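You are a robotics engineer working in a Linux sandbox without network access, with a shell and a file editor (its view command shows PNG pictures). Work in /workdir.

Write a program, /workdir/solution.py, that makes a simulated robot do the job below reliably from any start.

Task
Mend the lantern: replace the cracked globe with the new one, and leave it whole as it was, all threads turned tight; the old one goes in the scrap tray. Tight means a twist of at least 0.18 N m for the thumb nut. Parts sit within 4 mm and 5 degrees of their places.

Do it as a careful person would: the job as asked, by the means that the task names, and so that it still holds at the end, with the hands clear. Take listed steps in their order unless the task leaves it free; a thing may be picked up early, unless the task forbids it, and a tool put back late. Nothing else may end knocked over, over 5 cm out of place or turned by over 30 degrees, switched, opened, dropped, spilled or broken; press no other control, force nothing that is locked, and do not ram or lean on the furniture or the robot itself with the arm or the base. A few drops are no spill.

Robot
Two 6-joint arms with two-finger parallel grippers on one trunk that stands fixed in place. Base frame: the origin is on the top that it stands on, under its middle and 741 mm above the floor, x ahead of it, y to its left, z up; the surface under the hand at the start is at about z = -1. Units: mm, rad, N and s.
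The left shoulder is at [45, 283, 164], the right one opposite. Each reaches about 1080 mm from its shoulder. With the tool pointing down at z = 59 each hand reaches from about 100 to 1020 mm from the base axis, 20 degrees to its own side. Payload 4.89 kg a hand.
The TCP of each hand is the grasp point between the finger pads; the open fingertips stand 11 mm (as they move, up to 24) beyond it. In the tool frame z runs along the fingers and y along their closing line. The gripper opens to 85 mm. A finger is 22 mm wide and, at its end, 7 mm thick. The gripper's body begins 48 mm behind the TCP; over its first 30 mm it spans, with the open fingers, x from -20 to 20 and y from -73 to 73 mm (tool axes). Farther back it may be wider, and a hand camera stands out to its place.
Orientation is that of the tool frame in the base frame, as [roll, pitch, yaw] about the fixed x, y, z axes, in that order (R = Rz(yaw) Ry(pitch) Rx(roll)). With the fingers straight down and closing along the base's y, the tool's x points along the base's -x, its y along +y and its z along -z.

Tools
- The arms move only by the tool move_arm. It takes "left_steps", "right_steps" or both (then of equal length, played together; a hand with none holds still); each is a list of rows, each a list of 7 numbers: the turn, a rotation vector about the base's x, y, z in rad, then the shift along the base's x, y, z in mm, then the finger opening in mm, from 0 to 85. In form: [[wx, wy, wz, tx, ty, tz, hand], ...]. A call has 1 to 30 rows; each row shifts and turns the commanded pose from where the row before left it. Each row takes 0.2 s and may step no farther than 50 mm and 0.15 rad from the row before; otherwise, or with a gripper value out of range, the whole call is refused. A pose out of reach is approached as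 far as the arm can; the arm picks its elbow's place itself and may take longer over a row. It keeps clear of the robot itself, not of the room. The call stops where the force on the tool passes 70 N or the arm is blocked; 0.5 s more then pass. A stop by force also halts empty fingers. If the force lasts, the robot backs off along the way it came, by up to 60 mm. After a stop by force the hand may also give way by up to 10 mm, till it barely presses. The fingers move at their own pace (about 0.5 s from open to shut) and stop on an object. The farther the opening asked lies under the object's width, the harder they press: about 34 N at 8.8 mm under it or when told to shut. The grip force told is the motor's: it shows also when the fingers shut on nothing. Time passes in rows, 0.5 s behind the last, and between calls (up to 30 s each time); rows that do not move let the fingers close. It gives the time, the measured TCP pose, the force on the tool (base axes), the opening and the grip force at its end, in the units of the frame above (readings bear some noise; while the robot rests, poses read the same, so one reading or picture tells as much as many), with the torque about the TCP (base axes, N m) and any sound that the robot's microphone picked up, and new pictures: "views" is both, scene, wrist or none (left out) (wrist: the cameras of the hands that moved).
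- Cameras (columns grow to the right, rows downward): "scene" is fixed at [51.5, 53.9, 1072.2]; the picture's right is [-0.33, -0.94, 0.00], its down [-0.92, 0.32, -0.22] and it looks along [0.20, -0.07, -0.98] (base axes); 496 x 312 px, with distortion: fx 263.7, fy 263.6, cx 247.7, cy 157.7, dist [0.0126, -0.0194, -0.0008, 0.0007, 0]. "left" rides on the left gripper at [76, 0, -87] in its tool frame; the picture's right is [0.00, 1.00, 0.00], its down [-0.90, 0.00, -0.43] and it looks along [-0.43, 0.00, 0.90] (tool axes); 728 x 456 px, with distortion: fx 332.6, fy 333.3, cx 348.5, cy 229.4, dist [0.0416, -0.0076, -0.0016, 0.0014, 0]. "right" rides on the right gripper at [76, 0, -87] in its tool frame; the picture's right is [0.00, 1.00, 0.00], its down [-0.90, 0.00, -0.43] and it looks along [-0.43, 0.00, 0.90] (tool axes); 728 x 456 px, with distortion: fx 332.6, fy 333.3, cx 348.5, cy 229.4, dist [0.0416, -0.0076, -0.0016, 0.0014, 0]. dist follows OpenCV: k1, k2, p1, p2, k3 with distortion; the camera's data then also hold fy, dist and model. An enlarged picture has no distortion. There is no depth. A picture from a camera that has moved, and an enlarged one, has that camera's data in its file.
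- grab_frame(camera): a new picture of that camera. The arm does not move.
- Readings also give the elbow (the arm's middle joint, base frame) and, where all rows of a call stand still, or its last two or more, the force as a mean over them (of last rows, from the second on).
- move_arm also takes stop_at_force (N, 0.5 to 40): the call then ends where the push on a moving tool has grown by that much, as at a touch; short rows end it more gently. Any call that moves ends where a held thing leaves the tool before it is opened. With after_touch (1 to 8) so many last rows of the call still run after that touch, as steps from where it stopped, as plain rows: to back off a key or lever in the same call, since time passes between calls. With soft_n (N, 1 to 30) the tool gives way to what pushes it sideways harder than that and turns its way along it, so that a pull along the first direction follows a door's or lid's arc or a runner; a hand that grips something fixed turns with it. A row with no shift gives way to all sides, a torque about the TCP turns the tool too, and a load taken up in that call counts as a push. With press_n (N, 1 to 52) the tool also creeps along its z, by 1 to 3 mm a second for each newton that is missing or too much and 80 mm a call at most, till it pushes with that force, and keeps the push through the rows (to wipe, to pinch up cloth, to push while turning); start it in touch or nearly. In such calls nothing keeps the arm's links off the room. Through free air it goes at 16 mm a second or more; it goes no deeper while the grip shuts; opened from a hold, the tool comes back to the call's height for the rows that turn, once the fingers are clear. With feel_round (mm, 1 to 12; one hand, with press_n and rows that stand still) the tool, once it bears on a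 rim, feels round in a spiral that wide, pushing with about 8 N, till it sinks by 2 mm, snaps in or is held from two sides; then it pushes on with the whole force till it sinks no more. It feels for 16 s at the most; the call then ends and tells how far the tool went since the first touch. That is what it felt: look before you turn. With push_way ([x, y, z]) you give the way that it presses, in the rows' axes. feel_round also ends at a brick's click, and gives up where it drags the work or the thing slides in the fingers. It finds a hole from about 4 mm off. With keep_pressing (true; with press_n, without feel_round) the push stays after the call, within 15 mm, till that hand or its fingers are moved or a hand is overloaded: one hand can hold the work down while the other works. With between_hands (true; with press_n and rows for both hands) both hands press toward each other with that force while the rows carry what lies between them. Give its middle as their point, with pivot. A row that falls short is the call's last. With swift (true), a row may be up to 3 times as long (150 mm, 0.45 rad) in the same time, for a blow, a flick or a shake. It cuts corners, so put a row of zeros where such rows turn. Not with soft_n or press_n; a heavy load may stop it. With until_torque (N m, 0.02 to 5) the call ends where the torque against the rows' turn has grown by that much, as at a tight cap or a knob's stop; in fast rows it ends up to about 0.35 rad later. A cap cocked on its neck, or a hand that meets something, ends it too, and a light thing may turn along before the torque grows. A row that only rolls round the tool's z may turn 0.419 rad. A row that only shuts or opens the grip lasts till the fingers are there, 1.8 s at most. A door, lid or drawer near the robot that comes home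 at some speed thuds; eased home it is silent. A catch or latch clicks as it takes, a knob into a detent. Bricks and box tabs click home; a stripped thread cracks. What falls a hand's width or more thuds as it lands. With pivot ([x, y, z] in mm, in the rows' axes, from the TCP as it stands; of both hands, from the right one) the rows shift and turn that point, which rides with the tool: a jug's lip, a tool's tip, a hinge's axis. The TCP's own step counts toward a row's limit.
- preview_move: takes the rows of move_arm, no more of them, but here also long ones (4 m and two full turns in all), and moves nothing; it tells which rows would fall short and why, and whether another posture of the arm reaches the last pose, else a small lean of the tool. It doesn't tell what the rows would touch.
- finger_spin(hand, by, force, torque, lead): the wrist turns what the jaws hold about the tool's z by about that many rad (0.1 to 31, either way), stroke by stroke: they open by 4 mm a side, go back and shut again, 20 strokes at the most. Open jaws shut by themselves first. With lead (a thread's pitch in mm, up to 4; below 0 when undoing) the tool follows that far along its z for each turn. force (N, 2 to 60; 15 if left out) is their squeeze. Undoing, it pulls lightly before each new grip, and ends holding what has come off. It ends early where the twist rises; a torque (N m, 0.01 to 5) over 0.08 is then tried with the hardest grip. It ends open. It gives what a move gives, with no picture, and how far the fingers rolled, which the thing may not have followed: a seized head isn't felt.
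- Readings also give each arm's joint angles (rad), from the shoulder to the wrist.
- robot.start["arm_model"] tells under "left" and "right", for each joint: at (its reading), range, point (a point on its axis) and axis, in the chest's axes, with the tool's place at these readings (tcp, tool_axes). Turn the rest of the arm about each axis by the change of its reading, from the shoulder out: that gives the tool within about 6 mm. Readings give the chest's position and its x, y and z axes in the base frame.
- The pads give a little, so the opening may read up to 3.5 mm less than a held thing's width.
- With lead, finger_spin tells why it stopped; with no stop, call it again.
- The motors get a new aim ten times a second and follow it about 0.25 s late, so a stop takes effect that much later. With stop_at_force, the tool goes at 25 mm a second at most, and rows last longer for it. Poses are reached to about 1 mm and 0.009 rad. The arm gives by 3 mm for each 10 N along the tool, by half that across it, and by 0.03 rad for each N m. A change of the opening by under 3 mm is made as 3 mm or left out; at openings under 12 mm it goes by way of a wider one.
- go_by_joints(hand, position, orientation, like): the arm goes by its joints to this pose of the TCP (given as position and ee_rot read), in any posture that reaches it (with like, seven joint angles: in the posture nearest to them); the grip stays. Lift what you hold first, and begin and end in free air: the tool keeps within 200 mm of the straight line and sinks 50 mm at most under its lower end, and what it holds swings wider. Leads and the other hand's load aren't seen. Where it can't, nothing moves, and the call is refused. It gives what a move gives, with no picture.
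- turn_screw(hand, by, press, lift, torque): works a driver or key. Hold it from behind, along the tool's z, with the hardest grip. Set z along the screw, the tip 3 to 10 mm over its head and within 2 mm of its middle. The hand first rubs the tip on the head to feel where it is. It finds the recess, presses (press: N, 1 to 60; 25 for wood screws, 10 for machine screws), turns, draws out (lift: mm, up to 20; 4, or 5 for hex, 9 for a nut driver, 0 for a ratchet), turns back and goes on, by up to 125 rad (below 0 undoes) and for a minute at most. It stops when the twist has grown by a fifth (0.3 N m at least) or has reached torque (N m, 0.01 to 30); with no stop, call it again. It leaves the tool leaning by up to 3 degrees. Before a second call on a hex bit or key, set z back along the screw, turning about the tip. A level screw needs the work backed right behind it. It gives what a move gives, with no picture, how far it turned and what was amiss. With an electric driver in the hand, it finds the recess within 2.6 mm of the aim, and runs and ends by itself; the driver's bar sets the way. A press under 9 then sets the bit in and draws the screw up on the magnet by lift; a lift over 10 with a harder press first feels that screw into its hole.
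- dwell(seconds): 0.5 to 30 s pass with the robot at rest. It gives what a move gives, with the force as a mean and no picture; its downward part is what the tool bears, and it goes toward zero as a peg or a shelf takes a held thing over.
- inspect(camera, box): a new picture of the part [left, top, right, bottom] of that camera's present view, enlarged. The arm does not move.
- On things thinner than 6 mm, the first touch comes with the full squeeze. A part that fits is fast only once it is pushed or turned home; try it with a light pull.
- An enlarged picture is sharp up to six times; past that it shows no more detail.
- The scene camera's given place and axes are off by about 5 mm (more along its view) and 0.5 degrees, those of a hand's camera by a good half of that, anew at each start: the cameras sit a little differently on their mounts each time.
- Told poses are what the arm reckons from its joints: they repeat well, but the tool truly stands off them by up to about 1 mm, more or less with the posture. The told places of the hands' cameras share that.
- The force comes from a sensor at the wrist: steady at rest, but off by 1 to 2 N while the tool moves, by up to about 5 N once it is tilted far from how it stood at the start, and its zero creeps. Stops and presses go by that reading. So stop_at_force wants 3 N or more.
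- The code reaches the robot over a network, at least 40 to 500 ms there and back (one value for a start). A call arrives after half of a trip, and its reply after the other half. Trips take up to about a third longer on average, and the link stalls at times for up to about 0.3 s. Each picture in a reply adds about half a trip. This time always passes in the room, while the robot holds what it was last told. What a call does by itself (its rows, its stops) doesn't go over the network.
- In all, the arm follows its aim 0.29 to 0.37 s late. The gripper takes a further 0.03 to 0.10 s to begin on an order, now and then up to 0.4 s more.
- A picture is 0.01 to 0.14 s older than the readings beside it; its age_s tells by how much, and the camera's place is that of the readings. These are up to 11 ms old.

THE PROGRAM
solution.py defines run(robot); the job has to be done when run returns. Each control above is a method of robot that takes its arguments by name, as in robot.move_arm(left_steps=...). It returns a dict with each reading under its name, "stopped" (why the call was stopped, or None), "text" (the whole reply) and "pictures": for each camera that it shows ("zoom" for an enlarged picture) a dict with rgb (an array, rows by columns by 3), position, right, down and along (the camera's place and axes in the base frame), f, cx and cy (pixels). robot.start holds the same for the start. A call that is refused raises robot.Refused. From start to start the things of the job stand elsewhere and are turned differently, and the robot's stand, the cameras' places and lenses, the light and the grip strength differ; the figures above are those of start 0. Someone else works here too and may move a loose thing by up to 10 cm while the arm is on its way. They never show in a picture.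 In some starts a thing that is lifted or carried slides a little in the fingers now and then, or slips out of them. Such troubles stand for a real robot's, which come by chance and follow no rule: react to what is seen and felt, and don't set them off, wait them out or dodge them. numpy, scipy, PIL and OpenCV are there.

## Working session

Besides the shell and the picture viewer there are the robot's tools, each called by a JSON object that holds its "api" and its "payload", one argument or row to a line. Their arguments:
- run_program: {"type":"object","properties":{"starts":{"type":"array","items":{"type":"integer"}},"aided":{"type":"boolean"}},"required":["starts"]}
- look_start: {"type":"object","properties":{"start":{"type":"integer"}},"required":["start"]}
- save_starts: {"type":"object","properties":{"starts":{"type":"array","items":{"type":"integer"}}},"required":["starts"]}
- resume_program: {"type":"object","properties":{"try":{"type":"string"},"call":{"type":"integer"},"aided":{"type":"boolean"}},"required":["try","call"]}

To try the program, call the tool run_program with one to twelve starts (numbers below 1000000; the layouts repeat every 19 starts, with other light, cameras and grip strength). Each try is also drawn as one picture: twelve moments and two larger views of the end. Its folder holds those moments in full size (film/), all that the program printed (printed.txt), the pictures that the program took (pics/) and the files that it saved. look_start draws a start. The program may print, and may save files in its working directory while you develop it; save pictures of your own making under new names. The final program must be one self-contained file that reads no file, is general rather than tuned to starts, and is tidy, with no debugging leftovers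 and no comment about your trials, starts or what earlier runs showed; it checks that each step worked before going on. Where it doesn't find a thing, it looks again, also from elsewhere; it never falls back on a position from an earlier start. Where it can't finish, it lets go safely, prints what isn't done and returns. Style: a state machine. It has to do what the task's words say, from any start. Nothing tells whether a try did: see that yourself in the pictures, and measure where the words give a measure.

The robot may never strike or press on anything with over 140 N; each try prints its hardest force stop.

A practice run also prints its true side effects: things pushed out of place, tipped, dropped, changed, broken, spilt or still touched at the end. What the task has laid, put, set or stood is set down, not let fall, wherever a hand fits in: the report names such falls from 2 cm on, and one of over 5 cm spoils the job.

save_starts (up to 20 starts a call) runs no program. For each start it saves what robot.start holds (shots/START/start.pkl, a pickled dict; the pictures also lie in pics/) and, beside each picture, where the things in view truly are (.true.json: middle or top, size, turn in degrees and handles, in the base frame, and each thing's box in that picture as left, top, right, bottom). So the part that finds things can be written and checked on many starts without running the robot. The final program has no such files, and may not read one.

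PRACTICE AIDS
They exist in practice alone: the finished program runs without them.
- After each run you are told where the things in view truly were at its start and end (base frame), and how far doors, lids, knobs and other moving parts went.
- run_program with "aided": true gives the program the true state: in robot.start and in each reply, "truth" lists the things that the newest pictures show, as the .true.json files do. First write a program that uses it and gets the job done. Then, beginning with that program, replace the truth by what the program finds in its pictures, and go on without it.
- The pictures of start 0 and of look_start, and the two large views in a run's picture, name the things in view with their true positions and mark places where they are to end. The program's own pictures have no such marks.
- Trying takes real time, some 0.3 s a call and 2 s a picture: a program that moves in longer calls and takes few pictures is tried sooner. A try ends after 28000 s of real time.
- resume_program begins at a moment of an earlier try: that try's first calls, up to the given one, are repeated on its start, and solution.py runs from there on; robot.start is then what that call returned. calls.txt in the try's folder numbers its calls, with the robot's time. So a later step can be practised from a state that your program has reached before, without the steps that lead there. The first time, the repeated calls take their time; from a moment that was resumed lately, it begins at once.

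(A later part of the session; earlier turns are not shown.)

```bash
cd /workdir && sed -n 420,900p main.py
```

```text
        misfit = np.percentile(np.abs(misses(unknown)), 90)
        guesses = [lantern + [*unknown[6:], 0]] * len(views)
    return unknown[:6] * spread, guesses[0], misfit


def lantern_shape(stack):
    """What shows of the lantern from above with these parts on it."""
    def seated(features, part):
        return tuple((*feature[:-1], feature[-1] + part.seat) for feature in features)

    if HOOD not in stack:
        return BURNER
    rings = seated(HOOD.shape.rings, HOOD)
    if NUT in stack:
        rings = rings[:1] + seated(NUT.shape.rings, NUT)
    return Shape(rings, seated(HOOD.shape.patches, HOOD))


# ---------------------------------------------------------------- moving

def over_middle(point, yaw, tilt):
    """That pose, shifted to over the middle of the work."""
    return WORK_MIDDLE + point * UP, yaw, tilt


class Arm:
    """One arm with its gripper and camera. A pose is a point, a yaw and a tilt, as in pointing()."""

    def __init__(self, robot, side):
        self.robot, self.side, self.reply = robot, side, robot.start
        model = robot.start["arm_model"][side]
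        self.base = np.add(robot.start["chest position"], model["point"][0])
        self.sidestep = np.subtract(model["tcp"], model["point"][0]) @ model["axis"][1]
        # At rest the arm's shoulder is turned away from the table; it comes and goes by way of the gate.
        outward = np.sign(self.base[1])
        self.rest_pose = np.array([60, 204 * outward, 690]), -0.9 * outward, 0
        self.gate = np.array([215, 310 * outward, 660]), 0, -0.1
        self.aim = self.point, self.facing      # the commanded pose, as far as it is known
        self.opening = 85.0
        self.load = None            # the part between the fingers
        self.width = None           # the gap at which they hold it
        self.hold = None            # its foot, from the TCP in the tool's axes
        self.turned = Counter()     # how far it has turned each part about the upright
        self.mount = np.zeros(6)
        self.calibrated = False
        self.eye = robot.start["pictures"][side]
        self.eye_point = (self.eye["position"] - self.point) @ self.axes
        self.eye_axes = np.array([self.eye[axis] for axis in ("right", "down", "along")]) @ self.axes

    def read(self, name):
        return np.array(self.reply[f"{self.side}_{name}"], float)

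    @property
    def point(self):
        return self.read("position")

    @property
    def facing(self):
        return Rotation.from_euler("xyz", self.read("ee_rot"))

    @property
    def axes(self):
        return self.facing.as_matrix()

    @property
    def yaw(self):
        heading = self.heading(self.point)
        return heading + wrap(np.arctan2(-self.axes[0, 1], self.axes[1, 1]) - heading)

    @property
    def tilt(self):
        return np.arctan2(-self.axes[2, 0], -self.axes[2, 2])

    @property
    def resting(self):
        return np.linalg.norm(self.point - self.rest_pose[0]) < 10

    @property
    def load_place(self):
        return self.point + self.axes @ self.hold

    def heading(self, point):
        """The tool's yaw at that point with the wrist in the middle of its roll."""
        x, y = (point - self.base)[:2]
        return np.arctan2(y, x) - np.arcsin(np.clip(self.sidestep / np.hypot(x, y), -1, 1))

    def rows(self, poses, stride, sweep=0.13):
        """Steps on straight lines from the present pose through these."""
        rows, last, facing = [], np.r_[self.aim[0], self.yaw, self.tilt], self.aim[1]
        for pose in map(np.hstack, [self.gate, *poses] if self.resting else poses):
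            change = pose - last
            count = 1 + int(max(np.linalg.norm(change[:3]) / stride, np.linalg.norm(change[3:]) / sweep))
            for between in np.linspace(last, pose, count + 1)[1:]:
                turn = pointing(*between[3:]) * facing.inv()
                rows.append(np.r_[turn.as_rotvec(), change[:3] / count])
                facing = turn * facing
            last = pose
        return rows

    def steps(self, rows):
        return {f"{self.side}_steps": [[*map(float, row), float(self.opening)] for row in rows]}

    def has_room(self, *poses):
        """Whether wrist and elbow keep within their room, or behind the TCP, on the way through these poses."""
        corners = [np.hstack(pose) for pose in poses]
        return all((np.abs(self.links(pose[:3], *pose[3:])[:, :2]) < np.maximum(ROOM, np.abs(pose[:2]))).all()
                   for pose in np.vstack(np.linspace(corners[:-1], corners[1:], 9)))

    def reaches(self, *poses):
        if not self.has_room(over_middle(*poses[0]), *poses):
            return False
        reply = self.robot.preview_move(**self.steps(self.rows(poses, stride=120, sweep=0.7)))
        return f"{self.side} hand would fall short" not in reply

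    def play(self, rows, **guards):
        """Run the rows; true if something stopped them."""
        for first in range(0, len(rows), 30):
            batch, yaw = rows[first:first + 30], self.yaw
            self.reply = self.robot.move_arm(**self.steps(batch), **guards)
            self.follow_aim(batch, reset=self.reply["stopped"] or "press_n" in guards)
            self.turned[self.load] += self.yaw - yaw
            if self.load and self.read("finger_gap") < self.width - 6:
                lost, self.load, self.opening = self.load, None, 85
                raise Slipped(f"the {lost.name} slipped out of the fingers")
            if self.reply["stopped"]:
                return True
        return False

    def follow_aim(self, rows, reset):
        """The rows move the commanded pose; readings scatter round it, so they correct it only by degrees."""
        point, facing = self.aim
        for row in rows:
            point, facing = point + row[3:], Rotation.from_rotvec(row[:3]) * facing
        shift, turn = self.point - point, (self.facing * facing.inv()).as_rotvec()
        lost = reset or np.linalg.norm(shift) > 5 or np.linalg.norm(turn) > 0.05
        trust = 1.0 if lost else 0.0 if self.load else 0.3
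        self.aim = point + trust * shift, Rotation.from_rotvec(trust * turn) * facing

    def go(self, point, yaw=None, tilt=0.0):
        """Move through free air."""
        yaw = self.yaw if yaw is None else yaw
        for _ in range(2):
            here, poses = (self.point, self.yaw, self.tilt), [(point, yaw, tilt)]
            if apart(self.point, point) > 100 and not self.resting and not self.has_room(here, *poses):
                poses.insert(0, over_middle(*here))
            if self.play(self.rows(poses, stride=30 if self.load else 45) + [np.zeros(6)]):
                raise Setback(f"the {self.side} arm was stopped on its way")
            if np.linalg.norm(self.point - point) < 5 and (pointing(yaw, tilt).inv() * self.facing).magnitude() < 0.05:
                return
        raise Setback(f"the {self.side} arm fell short of its aim")

    def rise_to(self, z):
        rise = z - self.point[2]
        if rise > 5 and self.shift(rise, count=int(rise / 30) + 1):
            raise Setback(f"the {self.side} arm was stopped on its way up")

    def feel_down(self, z, force=4):
        """Sink to that height, the last stretch slowly; true if the hand met something first."""
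        depth = max(self.point[2] - z, 0.1)
        rows = []
        for stretch, stride in ((max(depth - 30, 0), 25), (min(depth, 30), 2)):
            count = int(np.ceil(stretch / stride))
            rows += [np.r_[0, 0, 0, 0, 0, -stretch / count] for _ in range(count)]
        return self.play(rows, stop_at_force=force)

    def shift(self, rise, count=1, **guards):
        return self.play([np.r_[0, 0, 0, 0, 0, rise / count]] * count, **guards)

    def roll(self, angle, sweep=0.4, rise=0.0, **guards):
        count = int(np.ceil(abs(angle) / sweep)) or 1
        return self.play([np.r_[0, 0, angle, 0, 0, rise] / count] * count, **guards)

    def open(self, opening):
        self.opening, self.load = opening, None
        self.play([np.zeros(6)])

    def take(self, part, place, stance):
        """Shut the fingers on the part that rests there; true if they hold it. A toppled part may sit askew."""
        width = grip_width(part, stance)
        self.open(0)
        if not -4.5 < self.read("finger_gap") - width < (17 if stance.lean else 4.5):
            self.open(part.opening)
            return False
        self.load, self.width, self.hold = part, width, (place - self.point) @ self.axes * [1, 0, 1]
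        return True

    def look(self, centre=None, radius=None):
        """A picture of the ball round centre, or of all that the camera sees."""
        size = np.array(self.eye["rgb"].shape[1::-1])
        middle, half = size / 2, size / 2
        if centre is not None:
            x, y, z = self.eye_axes @ ((centre - self.point) @ self.axes - self.eye_point)
            half = half * np.clip(self.eye["f"] * radius / z / half[1], 1 / 6, 1)
            middle = np.clip(self.eye["f"] * np.array([x, y]) / z + [self.eye["cx"], self.eye["cy"]], half, size - half)
        box = [int(edge) for edge in (*(middle - half), *(middle + half))]
        picture = self.robot.inspect(camera=self.side, box=box)["pictures"]["zoom"]
        return View(picture, self.point, self.axes, self.read("finger_gap"), self.mount)

    def look_past_load(self, centre, radius):
        view = self.look(centre, radius)
        if self.load:
            view.hide_round(self.load_place, [(self.load.radius + 1, 0), (self.load.width / 2 + 1, self.load.height)])
        return view

    def look_between_fingers(self, part, place):
        return self.look(place + 0.7 * part.height * UP, part.radius + 18)

    def check_hold(self):
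        """See where the load sits in the fingers now, in case it has slid."""
        view = self.look_between_fingers(self.load, self.load_place)
        place = locate(view, self.load.shape, self.load_place, 7, range(-12, 7, 2), slack=5)
        if place is not None:
            self.hold = (place - self.point) @ self.axes

    def links(self, point, yaw, tilt):
        """Balls (x, y, z, radius) that enclose the wrist and the forearm in that pose."""
        along = pointing(yaw, tilt).apply(UP)
        flange = point - HAND * along
        sideways = ahead(self.heading(flange) + QUARTER)
        knuckle = flange + KNUCKLE * unit(np.cross(sideways, along))
        wrist = knuckle - self.sidestep * sideways
        span = np.linalg.norm(self.base - wrist)
        bend = np.arccos(np.clip((span ** 2 + FOREARM ** 2 - UPPER_ARM ** 2) / (2 * span * FOREARM), -1, 1))
        to_elbow = Rotation.from_rotvec(bend * sideways).apply(unit(self.base - wrist))
        arm = np.vstack([np.linspace(knuckle, wrist, 3), np.linspace(wrist, wrist + FOREARM * to_elbow, 8)])
        return np.c_[arm, np.full(len(arm), 68)]

    def balls(self, point, yaw, tilt, gaps):
        """Balls that enclose those links, the hand with its camera, and the fingers at each of these gaps."""
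        local = [(0, 0, -80, 42), (0, 0, -135, 45), (76, 0, -100, 34), (0, 0, -190, 45), (0, 0, -HAND, 55)]
        for gap, side in product(gaps, (-1, 1)):
            y, z = gap / 2, tip_reach(gap)
            finger = [(-6, y + 4, z - 5, 6), (6, y + 4, z - 5, 6), (0, y + 8, z - 25, 13), (0, y + 14, -30, 20)]
            local += [(a, side * b, c, radius) for a, b, c, radius in finger]
        local = np.array(local)
        hand = np.c_[point + pointing(yaw, tilt).apply(local[:, :3]), local[:, 3]]
        return np.vstack([hand, self.links(point, yaw, tilt)])


def righting(lean):
    """The stance from which the hand turns a toppled part up, by a quarter turn at most."""
    return Stance(-0.6 * min(lean, QUARTER), lean)


def stances_for(part, lean):
    """The ways to grip a loose part that rests at that lean, the best first."""
    if part is HOOD and lean:
        return [righting(min(lean, HOOD.lying))]
    grips = (False, True) if lean == QUARTER else (False,)
    stances = [Stance(tilt, lean, by_ends) for tilt in TILTS for by_ends in grips]
    return [righting(lean)] + stances if lean else stances


def turns_for(part, stance):
    """The yaws of the hand for that stance, from the way in which the lying part's top points."""
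    if stance.by_ends:
        return np.array([-QUARTER, QUARTER])
    either_way = stance.lean == QUARTER and (part in GLOBES or stance != righting(QUARTER))
    return np.array([0, np.pi] if either_way else [0])


def grip_width(part, stance):
    return part.height if stance.by_ends else part.width


def grip_point(part, place, yaw, stance):
    """Where the TCP has to be to grip the part at that place."""
    lean, height = stance.lean, part.grip - tip_reach(part.width)
    if stance.on_top:
        lower_edge = [-9 * np.sign(stance.tilt), 0, tip_reach(0)]
        return place + 2 * to_middle(part, lean) - pointing(yaw, stance.tilt).apply(lower_edge)
    if stance.by_ends:
        lean, height = 0, 2 * part.radius - 22
    elif lean == np.pi:
        lean, height = 0, 1.3
    elif lean:
        height = min(height, part.height / 2)
    slant = np.sin(stance.tilt + lean)
    tips = place + to_middle(part, lean) + (height + 11 * abs(slant) - part.height / 2) * leaning(yaw, lean)
    tips += 9 * slant * abs(slant) * leaning(yaw, lean + QUARTER)
    return tips - pointing(yaw, stance.tilt).apply(tip_reach(grip_width(part, stance)) * UP)


# ---------------------------------------------------------------- the bench

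class Bench:
    """What is known of the table and of the things on it."""

    CELL, CELLS = 5, 110

    def __init__(self):
        self.level = -5.0           # height of the table top
        self.lantern = None
        self.stack = [OLD_GLOBE, HOOD, NUT]
        self.nut_rise = 0.0         # of the nut over its seat
        self.loose = {}             # places of the parts that are off the lantern
        self.leans = {}             # how far they lean, and toward which yaw
        self.fallen = {}            # offsets from their seats of parts that have dropped onto the lantern
        self.tray = self.leaflet = None
        self.bare = np.zeros((2 * self.CELLS + 1,) * 2, bool)

    def over(self, place, height=0.0):
        return np.array([place[0], place[1], self.level + height])

    def seat(self, part):
        return self.over(self.lantern, part.seat + (self.nut_rise if part is NUT else 0))

    def place(self, part):
        return self.seat(part) + self.fallen.get(part, 0) if part in self.stack else self.loose[part]

    def lean(self, part):
        return self.leans.get(part, (0.0, 0.0))

    def put_on_lantern(self, part):
        self.stack.append(part)
        del self.loose[part]

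    def take_off_lantern(self, part, place):
        self.loose[part] = place
        self.fallen.pop(part, None)
        if part in self.stack:
            self.stack.remove(part)

    def in_tray(self, place, margin):
        middle, yaw = self.tray
        along, across = (abs((place - middle) @ ahead(way)) for way in (yaw, yaw + QUARTER))
        return along < TRAY.length / 2 - margin and across < TRAY.width / 2 - margin

    def tray_spots(self):
        middle, yaw = self.tray
        return [self.over(middle + along * ahead(yaw) + across * ahead(yaw + QUARTER), TRAY_FLOOR)
                for along, across in ((0, 0), *product((-28, 28), (-14, 14)))]

    def note_bare_wood(self, view):
        rgb, valid = view.plan(self.over(WORK_MIDDLE), self.CELLS, self.CELL)
        self.bare |= cv2.blur(colour(rgb, "wood") * valid, (3, 3)) > 0.5

    def note_blocked(self, place):
        self.bare[apart(grid(WORK_MIDDLE, self.CELLS, self.CELL), place) < 30] = False

    def posts(self, without):
        """All that stands on the table but that part, as upright cylinders (x, y, radius, height)."""
        posts = [(*self.lantern[:2], *size) for size in ((57, 70), (38, 90), (4, LANTERN_TOP))]
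        for part in {*self.stack, *self.loose} - {without}:
            x, y, z = self.place(part) - self.level * UP
            if self.lean(part)[0]:
                posts.append((x, y, np.hypot(part.radius, part.height / 2), 2 * part.radius))
            else:
                posts += [(x, y, part.radius, z + 12), (x, y, part.width / 2, z + part.height)]
        middle, yaw = self.tray
        along, across = (TRAY.length / 2 - 3) * ahead(yaw), (TRAY.width / 2 - 3) * ahead(yaw + QUARTER)
        for u in np.linspace(-1, 1, 11):
            for a, b in ((u, -1), (u, 1), (-1, u), (1, u)):
                x, y, _ = middle + a * along + b * across
                posts.append((x, y, 7, 30))
        if self.leaflet:
            middle, yaw = self.leaflet
            for a in range(-65, 125, 15):
                for b in range(-210, 211, 20):
                    x, y, _ = middle + a * ahead(yaw) + b * ahead(yaw + QUARTER)
                    posts.append((x, y, 14, min(LEAFLET.height + a * np.tan(LEAFLET.slope), 2 * LEAFLET.height)))
        return np.array(posts)

    def hide_known(self, view, without):
        """Mask all the other things out of the view."""
        for x, y, radius, height in self.posts(without):
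            if apart((x, y), view.origin) < 500:
                view.hide_round(self.over((x, y)), [(radius, 0), (radius, height)])

    def clearance(self, balls, without):
        """The least gap between the balls and the things on the table."""
        posts = self.posts(without)
        beside = np.maximum(apart(balls[:, None], posts) - posts[:, 2], 0)
        above = np.maximum(balls[:, 2:3] - self.level - posts[:, 3], 0)
        bulky = balls[balls[:, 3] > 15]
        return min((np.hypot(beside, above) - balls[:, 3:]).min(), (bulky[:, 2] - self.level - bulky[:, 3]).min())

    def way_out(self, part):
        """The level direction in which the part gets clear of the things round it."""
        posts = np.vstack([ROBOT_POSTS, self.posts(part)])

        def room(way):
            stations = self.place(part) + np.outer((10, 20, 30, 40), way)
            return (apart(stations[:, None], posts) - posts[:, 2]).min(axis=1).sum()

        return max(map(ahead, np.arange(0, 6.2, 0.2)), key=room)

    def highest_between(self, start, end, part):
        """The height of the tallest thing that the part passes over on a straight way."""
        posts = np.vstack([ROBOT_POSTS, self.posts(part)])
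        near = apart(np.linspace(start, end, 40)[:, None], posts).min(axis=0) < posts[:, 2] + part.radius + 15
        return posts[near, 3].max(initial=0)

    def free_spots(self, part, arms):
        """Places on bare wood to set the part down within reach of these arms, the roomiest first."""
        spots = grid(self.over(WORK_MIDDLE), self.CELLS, self.CELL)[::3, ::3].reshape(-1, 3)
        room = distance_transform_edt(self.bare)[::3, ::3].ravel() * self.CELL
        for x, y, radius, height in (*ROBOT_POSTS, *self.posts(part)):
            room = np.minimum(room, apart(spots, (x, y)) - radius - 0.3 * height)
        room -= part.radius
        merit = np.minimum(room, 60) - 0.1 * apart(spots, self.lantern)
        for arm in arms:
            other_base = arm.base * [1, -1, 1]
            merit -= np.maximum(310 - apart(spots, arm.base), 0) + np.maximum(260 - apart(spots, other_base), 0)
            merit -= 3 * np.maximum(apart(spots, arm.base) - 770, 0)
        merit[(room < 0) | (spots[:, 0] < 110)] = -np.inf
        for _ in range(16):
            if np.isfinite(merit.max()):
                spot = spots[merit.argmax()]
                merit[apart(spots, spot) < 40] = -np.inf
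                yield spot


# ---------------------------------------------------------------- the job

class State(Enum):
    SURVEY = auto()
    CALIBRATE = auto()
    DECIDE = auto()
    APPROACH = auto()
    TIP = auto()
    DRAG = auto()
    GRASP = auto()
    UNSCREW = auto()
    LIFT = auto()
    TURN_UP = auto()
    CARRY = auto()
    SET_DOWN = auto()
    FIT = auto()
    LET_GO = auto()
    SCREW = auto()
    TIGHTEN = auto()
    SEARCH = auto()
    RECOVER = auto()
    INSPECT = auto()
    DONE = auto()


class Goal(Enum):
    TABLE = auto()
    TRAY = auto()
    LANTERN = auto()


class Job:
    """The state machine. Each state is the method of its name, which returns the next state."""

    PATIENCE = 12               # how often a state may be entered for one part, and how often parts may drop

    def __init__(self, robot):
        self.robot = robot
        self.arms = [Arm(robot, "left"), Arm(robot, "right")]
        self.arm = None             # the arm that is not at rest
        self.bench = Bench()
        self.part = self.goal = None
        self.target = None          # where the carried part is to stand
        self.yaw, self.stance = 0.0, Stance()       # of the hand at the place where it works
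        self.tried = []             # the ways (place, arm, stance, yaw) in which the part has not been got hold of
        self.nut_threaded, self.nut_tight, self.set_in_tray = True, False, False

    def run(self):
        state, visits, drops = State.SURVEY, Counter(), 0
        try:
            while state is not State.DONE:
                visits[state, self.part] += 1
                if max(visits[state, self.part], drops) > self.PATIENCE:
                    raise Failure(f"the step '{state.name.lower()}' was needed too often")
                try:
                    state = getattr(self, state.name.lower())()
                except (Setback, self.robot.Refused) as setback:
                    print(f"Setback: {setback}.")
                    if isinstance(setback, Slipped) and self.part in self.bench.loose:
                        self.bench.loose[self.part] = self.bench.over(self.arm.point)
                        visits, drops = Counter(), drops + 1
                    state = State.RECOVER
        except Failure as failure:
            self.give_up(failure)

    # ---- states

    def survey(self):
```

```bash
cd /workdir && sed -n 900,1530p main.py
```

```text
    def survey(self):
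        """Find the lantern, the tray, the leaflet and the new globe, from more places if need be."""
        bench, views = self.bench, []
        for arm in reversed(self.arms):
            self.engage(arm)
            arm.go(*arm.gate)
            views.append(arm.look())
        middle = bench.over(WORK_MIDDLE)
        for x, y, yaw in ((290, 0, 0), (340, -100, -1.2), (340, 140, 1.0)):
            self.arm.go(np.array([x, y, 510]), yaw, -0.2)
            views.append(self.arm.look())
            bench.lantern, score = best_match(views[-3:], lantern_shape(bench.stack), middle, 500, 2.0)
            bench.tray = find_panel(views, TRAY, middle, 450)
            if score > 0.35 and bench.tray:
                break
        if not bench.tray:
            raise Failure("the scrap tray was not found")
        bench.leaflet = find_panel(views, LEAFLET, middle, 450)
        bench.loose[NEW_GLOBE] = best_match(views, NEW_GLOBE.shape, middle, 500, 2.0, [(bench.lantern, 80)])[0]
        for view in views:
            bench.note_bare_wood(view)
        return State.CALIBRATE

    def calibrate(self):
        """Feel the lantern's height, and learn from views all round it how each camera sits on its hand."""
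        bench = self.bench
        for arm in self.arms:
            if arm.calibrated:
                continue
            self.engage(arm)
            heading = arm.heading(bench.lantern)
            if not arm.reaches((bench.over(bench.lantern, TRAVEL), heading, 0), (bench.seat(NUT), heading, 0)):
                continue
            arm.go(bench.over(bench.lantern, TRAVEL + 30), heading)
            view = arm.look(bench.seat(HOOD), 160)
            bench.lantern, score = best_match([view], lantern_shape(bench.stack), bench.over(bench.lantern), 120, 2.0)
            if score < 0.3:
                raise Setback("the lantern is not where it seemed to be")
            if not any(other.calibrated for other in self.arms):
                self.feel_level()
            views = []
            for height, roll, beyond in ((245, 0, 0), (245, -2.4, 0), (320, -2.4, STAND_OFF), (320, -0.8, 0),
                                         (320, 0.8, STAND_OFF), (320, 2.4, 0), (245, 2.4, 0)):
                pose = bench.over(bench.lantern, height) + beyond * ahead(heading + roll), heading + roll, 0
                if arm.reaches(pose):
                    arm.go(*pose)
                    views.append(arm.look(bench.over(bench.lantern, 170), 65))
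            mount, bench.lantern, misfit = solve_mount(views, bench.over(bench.lantern))
            if misfit > 0.7:
                raise Setback("the views of the lantern do not agree")
            arm.mount, arm.calibrated = mount, True
        if not any(arm.calibrated for arm in self.arms):
            raise Setback("no hand reaches the lantern")
        return State.DECIDE

    def decide(self):
        """Choose the next part and where it goes."""
        stack = self.bench.stack
        if OLD_GLOBE in stack or self.bench.fallen:
            self.part = stack[-1]
            self.goal = Goal.TRAY if self.part is OLD_GLOBE else Goal.TABLE
        elif not self.scrapped():
            self.part, self.goal = OLD_GLOBE, Goal.TRAY
        elif not self.nut_tight:
            self.part, self.goal = (NEW_GLOBE, HOOD, NUT, NUT)[len(stack)], Goal.LANTERN
        else:
            return State.INSPECT
        return State.APPROACH

    def approach(self):
        """Bring a suitable hand over the part and see that it is still there."""
        bench, part = self.bench, self.part
        expected, (lean, toward) = bench.place(part), bench.lean(part)
        good_enough = part is OLD_GLOBE and bench.in_tray(expected, 20)
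        if (good_enough and len(self.tried) > 2) or not self.plan_grasp():
            print(f"No hand gets at the {part.name} where it seems to be.")
            self.set_in_tray |= good_enough
            self.tried.clear()
            return State.SEARCH
        self.tried.append((expected, self.arm, self.stance, self.yaw))
        self.hover(expected)
        if part not in bench.stack:
            if not self.sight_part(part, expected, 40):
                return State.SEARCH
        elif not self.lantern_in_place():
            self.find_lantern()
            return State.DECIDE
        swing = wrap(2 * (bench.lean(part)[1] - toward)) / 2
        self.yaw += swing
        if apart(bench.place(part), expected) > 12 or abs(bench.lean(part)[0] - lean) > 0.25 or abs(swing) > 0.15:
            self.tried.pop()
            return State.DECIDE
        if self.stance.on_top:
            return State.DRAG
        return State.TIP if part is HOOD and lean == np.pi else State.GRASP

    def tip(self):
        """The hood stands on its cap, where no finger gets at it: push its brim down so that it lies on its side."""
        arm, place, outward = self.arm, self.bench.loose[HOOD], -ahead(self.yaw)
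        arm.opening = 0
        arm.go(place + 48 * outward + 115 * UP, self.yaw)
        if arm.feel_down(place[2] + HOOD.height + tip_reach(0) + 2):
            raise Setback("the hand met something on the way down to the hood")
        arm.play([np.r_[0, 0, 0, 1.3 * outward - 2 * UP]] * 15, stop_at_force=6)
        arm.rise_to(self.bench.level + TRAVEL)
        arm.open(85)
        return State.DECIDE if self.sight_part(HOOD, place + 20 * outward, 40) else State.SEARCH

    def drag(self):
        """There is no room for the fingers round the part: draw it into the open under their shut tips."""
        arm, bench, part = self.arm, self.bench, self.part
        point, way = grip_point(part, bench.place(part), self.yaw, self.stance), bench.way_out(part)
        self.poise(point, opening=0)
        arm.feel_down(point[2] - 6, force=3)
        arm.play([np.zeros(6)] * 3 + [np.r_[0, 0, 0, 3 * way]] * 10, press_n=3, push_way=[0, 0, -1])
        arm.rise_to(bench.level + TRAVEL)
        bench.loose[part] = bench.loose[part] + 25 * way
        self.hover(bench.loose[part])
        return State.DECIDE if self.sight_part(part, bench.loose[part], 40) else State.SEARCH

    def grasp(self):
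        """Lower the open fingers round the part, centre them on it and shut them."""
        arm, bench, part = self.arm, self.bench, self.part
        point = grip_point(part, bench.place(part), self.yaw, self.stance)
        if part is HOOD and self.stance.lean > QUARTER:
            point += 25 * ahead(self.yaw)       # past the brim, which overhangs the cap
        self.poise(point, part.opening)
        if arm.feel_down(point[2], force=6):
            raise Setback(f"the hand met something on the way down to the {part.name}")
        self.grip(bench.place(part))
        self.tried.clear()
        if part is NUT and part in bench.stack:
            if self.goal is Goal.LANTERN:
                return State.SCREW
            if self.nut_threaded:
                return State.UNSCREW
        return State.LIFT

    def unscrew(self):
        """Turn the nut back, stroke by stroke, until a light pull takes it along."""
        arm, bench = self.arm, self.bench
        for _ in range(14):
            stroke = arm.heading(arm.point) + ROLL - arm.yaw
            if bench.nut_rise < 0.5:
                # Bearing down keeps the lantern from turning while the nut breaks loose.
                arm.shift(-2)
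                arm.roll(0.8, sweep=0.06)
                arm.roll(stroke - 0.8, rise=PITCH * stroke / (2 * np.pi))
                arm.shift(2)
            else:
                arm.roll(stroke, rise=PITCH * stroke / (2 * np.pi))
            bench.nut_rise = min(bench.nut_rise + PITCH * stroke / (2 * np.pi), THREAD)
            if bench.nut_rise == THREAD and not arm.shift(4, count=8, stop_at_force=3):
                self.nut_threaded = False
                return State.LIFT
            self.regrip_nut(-ROLL)
        raise Failure("the thumb nut does not come off")

    def lift(self):
        """Draw the part straight up, clear of everything."""
        arm, bench, part = self.arm, self.bench, self.part
        bench.take_off_lantern(part, arm.load_place)
        # Slowly and by feel while the fingers are beside the rod, which they would seize if the part slipped.
        beside_rod = bench.level + LANTERN_TOP + tip_reach(0) - arm.point[2]
        rise = max(beside_rod if apart(arm.point, bench.lantern) < 25 else 0, 16)
        if arm.shift(rise, count=int(rise / 5), stop_at_force=7):
            raise Setback(f"the {part.name} is caught")
        arm.rise_to(self.carrying_height())
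        return State.TURN_UP

    def turn_up(self):
        """Turn a part that had toppled toward the upright, if the grip allows; the hand tilts as it carries it."""
        arm, part, (tilt, lean, *_) = self.arm, self.part, self.stance
        if lean and self.stance == righting(lean):
            turn = min(lean, QUARTER)
            to_foot = -to_middle(part, lean - turn)[2] * leaning(self.yaw, turn)
            arm.hold = arm.hold + (to_middle(part, lean) + to_foot) @ arm.axes
            self.stance = Stance(tilt + turn, lean - turn)
        return State.CARRY

    def carry(self):
        """Take the part to its goal; look past it at the lantern or the tray, in case they have moved."""
        arm, bench, part = self.arm, self.bench, self.part
        self.plan_delivery()
        expected = self.target
        if self.goal is not Goal.TABLE:
            lookout = (expected if self.goal is Goal.LANTERN else bench.tray[0]) + STAND_OFF * ahead(self.yaw)
            # Where the hand could sink that low, the robot's body leaves room for the part as well.
            roomy = arm.reaches(*((bench.over(lookout, z), self.yaw, self.stance.tilt) for z in (TRAVEL + 30, 150)))
            self.carry_to(lookout if roomy else expected, 50 if part is HOOD else 0)
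        if self.goal is Goal.LANTERN:
            if not self.lantern_in_place():
                self.find_lantern()
            self.target = bench.seat(part)
        elif self.goal is Goal.TRAY:
            middle = bench.tray[0]
            bench.tray = find_panel([arm.look_past_load(expected, 240)], TRAY, middle, 130) or bench.tray
            self.target = expected + bench.tray[0] - middle
        if apart(self.target, expected) > 15:
            return State.CARRY
        self.carry_to(self.tcp_for(self.target))
        return State.FIT if self.goal is Goal.LANTERN else State.SET_DOWN

    def set_down(self):
        """Lower the part until the table or the tray bears it."""
        arm = self.arm
        point = self.tcp_for(self.target)
        arm.go(point + 90 * UP, self.yaw, self.stance.tilt)
        if not arm.feel_down(point[2] - 8):
            raise Setback(f"nothing bears the {self.part.name}")
        leeway = 22 if self.bench.lean(self.part)[0] else 10
        if arm.point[2] > point[2] + leeway:
            arm.check_hold()
            if arm.load_place[2] > self.target[2] + leeway:
                raise Setback(f"something is in the way under the {self.part.name}")
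        return State.LET_GO

    def fit(self):
        """Lower the part over the rod onto its seat, giving way sideways where it catches."""
        arm, part = self.arm, self.part
        arm.check_hold()
        arm.go(self.tcp_for(self.bench.over(self.target, LANTERN_TOP + 14)), self.yaw)
        for attempt in range(4):
            touched = arm.feel_down(self.tcp_for(self.target)[2] - 5)
            if arm.load_place[2] > self.target[2] + 2:
                arm.check_hold()
            if touched and abs(arm.load_place[2] - self.target[2]) < 2.5:
                self.bench.put_on_lantern(part)
                return State.SCREW if part is NUT else State.LET_GO
            if not touched:
                break
            if part is NUT and attempt:
                arm.shift(0, count=5, press_n=8, feel_round=4)
            else:
                arm.shift(0, count=10, press_n=7, soft_n=1)
            arm.shift(3)
        self.goal = Goal.TABLE
        raise Setback(f"the {part.name} does not go onto its seat")

    def let_go(self):
        """Open the fingers, draw back and see that the part stands where it was put."""
        arm, bench, part = self.arm, self.bench, self.part
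        arm.open(part.opening)
        arm.rise_to(bench.level + TRAVEL)
        if part in bench.stack:
            view = arm.look(self.target + part.height / 2 * UP, part.radius + 40)
            return State.SEARCH if locate(view, part.shape, self.target, 6) is None else State.DECIDE
        bench.loose[part] = self.target
        if part is OLD_GLOBE:
            self.set_in_tray = self.goal is Goal.TRAY
        if self.stance.tilt:
            self.hover(self.target)
        return State.DECIDE if self.sight_part(part, self.target, 20) else State.SEARCH

    def screw(self):
        """Run the nut down, stroke by stroke, until it meets the hood."""
        arm, bench = self.arm, self.bench
        self.nut_threaded = True
        for _ in range(12):
            first = arm.yaw
            stroke = arm.heading(arm.point) - ROLL - first
            arm.shift(-2)
            met = arm.roll(stroke, sweep=0.2, rise=PITCH * stroke / (2 * np.pi), until_torque=0.12)
            bench.nut_rise = max(bench.nut_rise + PITCH * (arm.yaw - first) / (2 * np.pi), 0)
            self.regrip_nut(ROLL)
            if met and arm.load_place[2] < bench.level + NUT.seat + 1.5:
                return State.TIGHTEN
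        raise Failure("the thumb nut does not run down its thread")

    def tighten(self):
        """Turn the nut on in small steps until it withstands well over the twist asked for."""
        arm = self.arm
        zero, twists = arm.read("torque")[2], [0.0, 0.0]
        arm.shift(-2)
        zero = (zero + arm.read("torque")[2]) / 2
        while len(twists) < 30 and np.mean(twists[-3:]) < 1.6 * TIGHT:
            arm.roll(-0.04)
            twists.append(arm.read("torque")[2] - zero)
        held = np.median(twists[-3:])
        if held < 1.1 * TIGHT:
            self.regrip_nut(ROLL)
            return State.SCREW
        print(f"The thumb nut withstands {held:.2f} N m.")
        arm.open(NUT.opening)
        self.nut_tight, self.bench.nut_rise = True, 0.0
        arm.rise_to(self.bench.level + TRAVEL)
        return State.DECIDE

    def search(self):
        """Take stock anew: the lantern, the tray, the part in question and the other loose parts."""
        bench, part = self.bench, self.part
        if not (part is NUT and self.nut_threaded):
            bench.take_off_lantern(part, bench.over(bench.place(part)))
        over_lantern = part in bench.loose and apart(bench.loose[part], bench.lantern) < 120
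        self.find_lantern()
        if over_lantern:
            self.look_on_lantern(part)
        self.find_tray()
        for loose in sorted(bench.loose, key=lambda other: other is part):
            self.find_part(loose)
        return State.DECIDE

    def recover(self):
        """Draw back from a setback. A part that is still held is set aside, unless its goal has just moved."""
< truncated lines 305-337 >
...-- finding

    def lookouts(self, near):
        """Put a camera over that place, turned this way and that, then all over the table; yields what it faces."""
        bench = self.bench
        afar = sorted(((x, y) for x in (110, 330, 550) for y in range(-520, 521, 260)), key=lambda xy: apart(xy, near))
        for centre, roll in [(near, 0), (near, -2.1), (near, 2.1)] + [(xy, None) for xy in afar]:
            centre = bench.over(centre)
            if not self.arm or not self.arm.load and centre[1] * np.sign(self.arm.base[1]) < -300:
                self.engage(min(self.arms, key=lambda arm: apart(arm.base, centre)))
            arm = self.arm
            for share in (0, 0.25, 0.5, 0.75, 1):
                point = bench.over(centre + share * (WORK_MIDDLE - centre), LOOKOUT)
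                heading = arm.heading(point)
                toward = np.arctan2(*(centre - WORK_MIDDLE)[1::-1])
                yaw = heading + (np.clip(wrap(toward - heading), -2.4, 2.4) if roll is None else roll)
                pose = point + (STAND_OFF if arm.load else 0) * ahead(yaw), yaw, 0
                if apart(point, WORK_MIDDLE) < 320 and point[0] < 480 and arm.reaches(pose):
                    arm.go(*pose)
                    yield centre
                    break

    def sight_lantern(self, guess, shape):
        """Take the lantern's exact place from where the hand is, by the rod's tip if that shows."""
        bench = self.bench
        view = self.arm.look_past_load(bench.over(guess, 110 if shape == BURNER else 170), 75)
        place = locate(view, shape, bench.over(guess), 25, least=0.3)
        if place is None:
            return False
        tip = None if NUT in bench.stack else locate(view, ROD_TIP, bench.over(place), 3.5, step=0.3, least=0.3)
        bench.lantern = place if tip is None else tip
        return True

    def lantern_in_place(self):
        return self.sight_lantern(self.bench.lantern, lantern_shape(self.bench.stack[:2]))

    def find_lantern(self):
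        """Find the lantern, whether the hood is on it or not."""
        for centre in self.lookouts(self.bench.lantern):
            view = self.arm.look_past_load(centre + 100 * UP, 200)
            tries = [(*best_match([view], shape, centre, 240, 2.0), shape) for shape in (BURNER, lantern_shape([HOOD]))]
            guess, score, shape = max(tries, key=lambda found: found[1])
            if score > 0.25 and self.sight_lantern(guess, shape):
                return
        raise Failure("the lantern was not found")

    def find_tray(self):
        for centre in self.lookouts(self.bench.tray[0]):
            tray = find_panel([self.arm.look(centre, 240)], TRAY, centre, 160)
            if tray:
                self.bench.tray = tray
                return
        raise Failure("the scrap tray was not found")

    def sight_part(self, part, guess, reach):
        """Take, from where the hand is, the exact place of a loose part near the guess and how it lies."""
        bench = self.bench
        guess = bench.over(guess, TRAY_FLOOR * bench.in_tray(guess, 0))
        view = self.arm.look(guess + part.height / 2 * UP, part.radius + reach + 20)
        found = find_loose(view, part, guess, reach)
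        if found:
            bench.loose[part], *bench.leans[part] = found
        return bool(found)

    def find_part(self, part):
        """Find a loose part on the table or in the tray."""
        bench = self.bench
        for number, centre in enumerate(self.lookouts(bench.loose[part])):
            if number == 0 and self.sight_part(part, centre, 25):
                return
            view = self.arm.look(centre, 190)
            bench.hide_known(view, part)
            for shape in (part.shape, BRIM_ON_TOP) if part is HOOD else (part.shape,):
                guess, score = best_match([view], shape, centre, 260, 1.3)
                if score > 0.15 and self.sight_part(part, guess, 10):
                    return
            score, (guess, *_) = find_toppled(view, part, part.lying, centre, 260)
            if score > 0.15 and self.sight_part(part, guess, 0.7 * part.radius):
                return
        raise Failure(f"the {part.name} was not found")

    def look_on_lantern(self, part):
        """See whether the part has dropped onto the lantern; from aslant, so that no ring below is taken for it."""
        arm, bench = self.arm, self.bench
        seat = bench.seat(part)
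        for roll in (0, -1.2, 1.2, -2.4, 2.4):
            yaw = arm.heading(seat) + roll
            pose = bench.over(seat, TRAVEL) - STAND_OFF * ahead(yaw), yaw, 0
            if arm.reaches(pose):
                arm.go(*pose)
                view = arm.look(seat + part.height / 2 * UP, part.radius + 35)
                place = locate(view, part.shape, seat, 14, (0, 4, 8), slack=3)
                if place is not None:
                    bench.put_on_lantern(part)
                    bench.fallen[part] = place - seat
                return

    # ---- planning

    def plan_grasp(self):
        """Choose hand, yaw and tilt. A part that no hand takes straight to its goal goes by way of the table."""
        bench, part = self.bench, self.part
        place, (lean, toward) = bench.place(part), bench.lean(part)
        roll = (ROLL if self.goal is Goal.LANTERN else -ROLL) if part is NUT and part in bench.stack else None
        arms = sorted(self.arms, key=lambda arm: (arm is not self.arm, apart(arm.base, place)))
        choice, ways = None, [(0, Stance())]
        if part not in bench.stack:
            ways = list(product((0, -0.4, 0.4) if lean == QUARTER else (0,), stances_for(part, lean)))
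            ways += [(0, Stance(tilt, lean, on_top=True)) for tilt in TILTS]
        for (skew, stance), arm in product(ways, arms):
            self.engage(arm)
            among = toward + skew + turns_for(part, stance) if 0 < lean < np.pi and not stance.on_top else None
            yaw = self.choose_yaw(place, [stance], roll, among)
            if yaw is None:
                continue
            by_table = self.goal is Goal.TABLE or lean or stance.on_top or (stance.tilt and self.goal is Goal.LANTERN)
            if not by_table and self.way_to_goal(stance):
                self.yaw, self.stance = yaw, stance
                return True
            choice = choice or (arm, yaw, stance)
            if by_table:
                break
        if choice:
            arm, self.yaw, self.stance = choice
            self.engage(arm)
            self.goal = Goal.TABLE
        return bool(choice)

    def way_to_goal(self, stance, roll=None):
        """A place and a yaw at which this hand can put the part on the lantern or in the tray, or None."""
        for place in [self.bench.seat(self.part)] if self.goal is Goal.LANTERN else self.bench.tray_spots():
            yaw = self.choose_yaw(place, [stance], roll)
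            if yaw is not None:
                return place, yaw
        return None

    def plan_delivery(self):
        """Choose the place and the yaw at which the held part is put down."""
        arm, part, stance = self.arm, self.part, self.stance
        if self.goal is not Goal.TABLE:
            as_it_was = arm.yaw - sum(each.turned[part] for each in self.arms)
            rolls = {NUT: ROLL, HOOD: wrap(as_it_was - arm.heading(self.bench.lantern))}
            way = self.way_to_goal(stance, rolls.get(part))
            if way:
                self.target, self.yaw = way
                return
            self.goal = Goal.TABLE
        stances = [stance, righting(stance.lean) if stance.lean > 1 and not stance.by_ends else Stance()]
        for self.target in self.bench.free_spots(part, [arm] if OLD_GLOBE in self.bench.stack else self.arms):
            self.yaw = self.choose_yaw(self.target, stances)
            if self.yaw is not None:
                return
        raise Failure(f"there is no room to set the {part.name} down")

    def choose_yaw(self, place, stances, roll=None, among=None):
        """A yaw, near that roll, at which the hand gets at the part in that place in all these stances, or None."""
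        arm, bench, part = self.arm, self.bench, self.part
        heading = arm.heading(place)
        wish = np.clip(arm.yaw - heading, -2.4, 2.4) if roll is None else np.clip(roll, -ROLL, ROLL)
        vain = [yaw for where, *way, yaw in self.tried if apart(where, place) < 12 and way == [arm, stances[0]]]
        gaps, margin = [part.opening, grip_width(part, stances[0])], MARGIN
        if stances[0].on_top:
            gaps, margin = [0], MARGIN - 8
        options = []
        for yaw in heading + (np.r_[wish, np.linspace(-2.6, 2.6, 21)] if among is None else wrap(among - heading)):
            poses = [(grip_point(part, place, yaw, stance), yaw, stance.tilt) for stance in stances]
            balls = np.vstack([arm.balls(*pose, gaps) for pose in poses])
            if apart(place, bench.lantern) < 20:
                balls = balls[apart(balls, place) > 60]
            room = bench.clearance(balls, part)
            if room > margin and all(abs(wrap(yaw - other)) > 0.9 for other in vain):
                options.append((3 * abs(yaw - heading - wish) - min(4 * room, room, 25), yaw, poses))
        for _, yaw, poses in sorted(options, key=lambda option: option[0]):
            if arm.reaches(*((end, yaw, tilt) for point, _, tilt in poses
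                             for end in (bench.over(point, TRAVEL), point - 8 * UP))):
                return yaw
        return None

    def tcp_for(self, place):
        """Where the TCP has to be for the held part to stand at that place."""
        return place - pointing(self.yaw, self.stance.tilt).apply(self.arm.hold)

    def carrying_height(self, over=LANTERN_TOP):
        """The TCP's height at which the held part passes over things of that height."""
        return self.bench.level + over + 28 + self.part.grip

    def scrapped(self):
        return self.set_in_tray and self.bench.in_tray(self.bench.loose[OLD_GLOBE], 20)

    # ---- shared steps

    def rest(self):
        """Send the working arm to its place aloft."""
        if self.arm and not self.arm.resting:
            self.arm.rise_to(self.bench.level + TRAVEL)
            self.arm.opening = 85
            self.arm.go(*self.arm.gate)
            self.arm.go(*self.arm.rest_pose)
        self.arm = None

    def engage(self, arm):
        if arm is not self.arm:
            self.rest()
            self.arm = arm

    def hover(self, place):
        """Hold the open hand over the place, pointing straight down if it can."""
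        self.arm.opening = 85
        point = grip_point(self.part, place, self.yaw, self.stance)
        level = self.bench.over(place, TRAVEL), self.yaw, 0
        tilted = self.bench.over(point, TRAVEL), self.yaw, self.stance.tilt
        self.arm.go(*(level if self.stance.tilt and self.arm.reaches(level) else tilted))

    def poise(self, point, opening):
        """Bring the hovering hand down to where it begins to feel its way to that point."""
        arm, bench, tilt = self.arm, self.bench, self.stance.tilt
        arm.opening = opening
        if tilt:
            arm.go(bench.over(point, TRAVEL), self.yaw, tilt)
        arm.go(np.r_[point[:2], max(point[2] + 40, bench.level + 115)], self.yaw, tilt)

    def carry_to(self, point, higher=0):
        """Bring the loaded hand over that point, clear of all that stands on the way."""
        arm = self.arm
        z = self.carrying_height(max(self.bench.highest_between(arm.point, point, self.part), LANTERN_TOP + higher))
        arm.rise_to(z)
        arm.go(np.r_[point[:2], z], self.yaw, self.stance.tilt)

    def feel_level(self):
        """Touch the top of the nut with shut fingers to learn the table's height."""
        arm, bench = self.arm, self.bench
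        arm.opening = 0
        arm.go(bench.over(bench.lantern, LANTERN_TOP + 55))
        if not arm.feel_down(bench.level + LANTERN_TOP + tip_reach(0) - 15):
            raise Setback("the fingers did not meet the top of the lantern")
        level = arm.point[2] - tip_reach(0) - LANTERN_TOP + 0.3
        if abs(level - bench.level) > 14:
            raise Setback("the fingers met something over the lantern")
        bench.level = level
        bench.loose[NEW_GLOBE] = bench.over(bench.loose[NEW_GLOBE])
        arm.shift(16)
        arm.open(85)

    def grip(self, guess):
        """Centre the lowered fingers on the part as the camera sees it, and shut them."""
        arm, part, loose = self.arm, self.part, self.bench.loose
        on_thread = part is NUT and part in self.bench.stack
        place = guess
        if not self.stance.lean:
            view = arm.look_between_fingers(part, guess)
            rises, slack = (range(-8, 9, 2), 5) if on_thread or part in self.bench.fallen else ((0,), 0.3)
            place = locate(view, part.shape, guess, 9, rises, slack)
            if place is None:
                raise Setback(f"the {part.name} is not between the fingers")
            if part in GLOBES and loose.keys() >= GLOBES and is_sooty(view, place) != (part is OLD_GLOBE):
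                loose[OLD_GLOBE], loose[NEW_GLOBE] = loose[NEW_GLOBE], loose[OLD_GLOBE]
                raise Setback(f"the globe between the fingers is not the {part.name}")
        point = grip_point(part, place, arm.yaw, self.stance) + on_thread * UP
        if np.linalg.norm(point - arm.point) > 0.5:
            arm.go(point, arm.yaw, self.stance.tilt)
        if not arm.take(part, place, self.stance):
            raise Setback(f"the fingers did not get hold of the {part.name}")

    def regrip_nut(self, roll):
        """Let go of the nut, roll the wrist back and grip it anew."""
        arm = self.arm
        place = arm.load_place
        arm.open(NUT.opening)
        yaw = arm.heading(place) + roll
        arm.roll(yaw - arm.yaw)
        arm.go(grip_point(NUT, place, yaw, Stance()) + UP, yaw)
        self.grip(place)

    def give_up(self, failure):
        """Set down what is held, take the hands away and tell what is left to do."""
        arm, stack = self.arm, self.bench.stack
        try:
            if arm and arm.load:
                if arm.load not in stack:
                    arm.feel_down(arm.point[2] - arm.load_place[2] + self.bench.level - 5)
                arm.open(arm.load.opening)
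            self.rest()
        except (Setback, self.robot.Refused) as setback:
            print(f"The hand could not be taken away: {setback}.")
        left = [f"the {part.name} is not on the lantern" for part in (NEW_GLOBE, HOOD, NUT) if part not in stack]
        left += [] if self.scrapped() else ["the cracked globe is not in the scrap tray"]
        left += [] if self.nut_tight else ["the thumb nut has not been tightened"]
        print(f"Not finished, as {failure}: {'; '.join(left) or 'the result is unchecked'}.")


def run(robot):
    Job(robot).run()
```

```bash
cd /workdir && sed -n 1200,1240p main.py; cat build.sh mkt.sh lg.sh sm.sh; ls dev
```

```text
        return State.DECIDE

    def recover(self):
        """Draw back from a setback. A part that is still held is set aside, unless its goal has just moved."""
        arm, bench = self.arm, self.bench
        if arm and arm.load and arm.load not in bench.stack:
            arm.rise_to(self.carrying_height())
            lantern = bench.lantern
            if not self.stance.tilt:
                self.find_lantern()
            if self.goal is Goal.TABLE and self.target is not None:
                bench.note_blocked(self.target)
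            if apart(lantern, bench.lantern) < 3:
                self.goal = Goal.TABLE
            return State.TURN_UP
        if arm:
            arm.open(arm.load.opening if arm.load else arm.opening)
            arm.rise_to(bench.level + TRAVEL)
            arm.open(85)
        return State.SEARCH if self.part else State.SURVEY

    def inspect(self):
        """See that the lantern is whole and the old globe in the tray, and take the hands away."""
        bench = self.bench
        self.find_lantern()
        view = self.arm.look(bench.seat(HOOD), 70)
        if locate(view, lantern_shape(bench.stack), bench.over(bench.lantern), 4) is None:
            raise Failure("the lantern does not look whole")
        self.find_tray()
        self.find_part(OLD_GLOBE)
        if not self.scrapped():
            return State.DECIDE
        self.rest()
        print("Done: the lantern has its new globe and the cracked one is in the scrap tray.")
        return State.DONE

    # ---- finding

    def lookouts(self, near):
        """Put a camera over that place, turned this way and that, then all over the table; yields what it faces."""
        bench = self.bench
#!/bin/bash
# build.sh [cheat 0/1] [extra file]
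cd /workdir; { cat main.py; echo "CHEAT = ${1:-0}"; cat dev/harness.py; [ -n "$2" ] && cat "$2"; } > solution.py; python3 -c "import solution"
#!/bin/bash
cd /workdir; { echo "$1"; cat dev/torture.py; } > dev/dx.py; ./build.sh 0 dev/dx.py && echo built
#!/bin/bash
# lg.sh run from-pattern lines [exclude-regex]
awk "/$2/{f=1} f" runs/$1/log.txt | sed 's/preview: \(.*\) hand would.*row [0-9]*: \([a-z '"'"']*\).*/preview \1 \2/' | grep -Ev "${4:-^    #}" | cut -c1-${W:-140} | uniq -c | sed 's/^ *1 //' | head -$3
#!/bin/bash
for s in "$@"; do echo "=== $s"; grep -E "INJECT|EXC|LOST|WRONG|turn_up|MOVED (scrap tray |hire|lantern leaflet|enamel)" runs/$s/log.txt | grep -v "tray inside" | uniq | cut -c1-${W:-130} | head -${N:-20}; grep "^END" runs/$s/log.txt | python3 -c "
import sys
for l in sys.stdin: print('END',[(a[:9],[int(v) for v in b],c) for a,b,c,d in eval(l[4:]) if b and a[:5] not in ('enam','scrap') and 'leaf' not in a and 'mug' not in a])"; done
awk.py
d1.py
d2.py
drop.py
dx.py
harness.py
layouts.pkl
lean.py
obs.pkl
reach.py
t1.py
t2.py
t3.py
t4.py
t5.py
topple.py
torture.py
undo.py
x1.py
```

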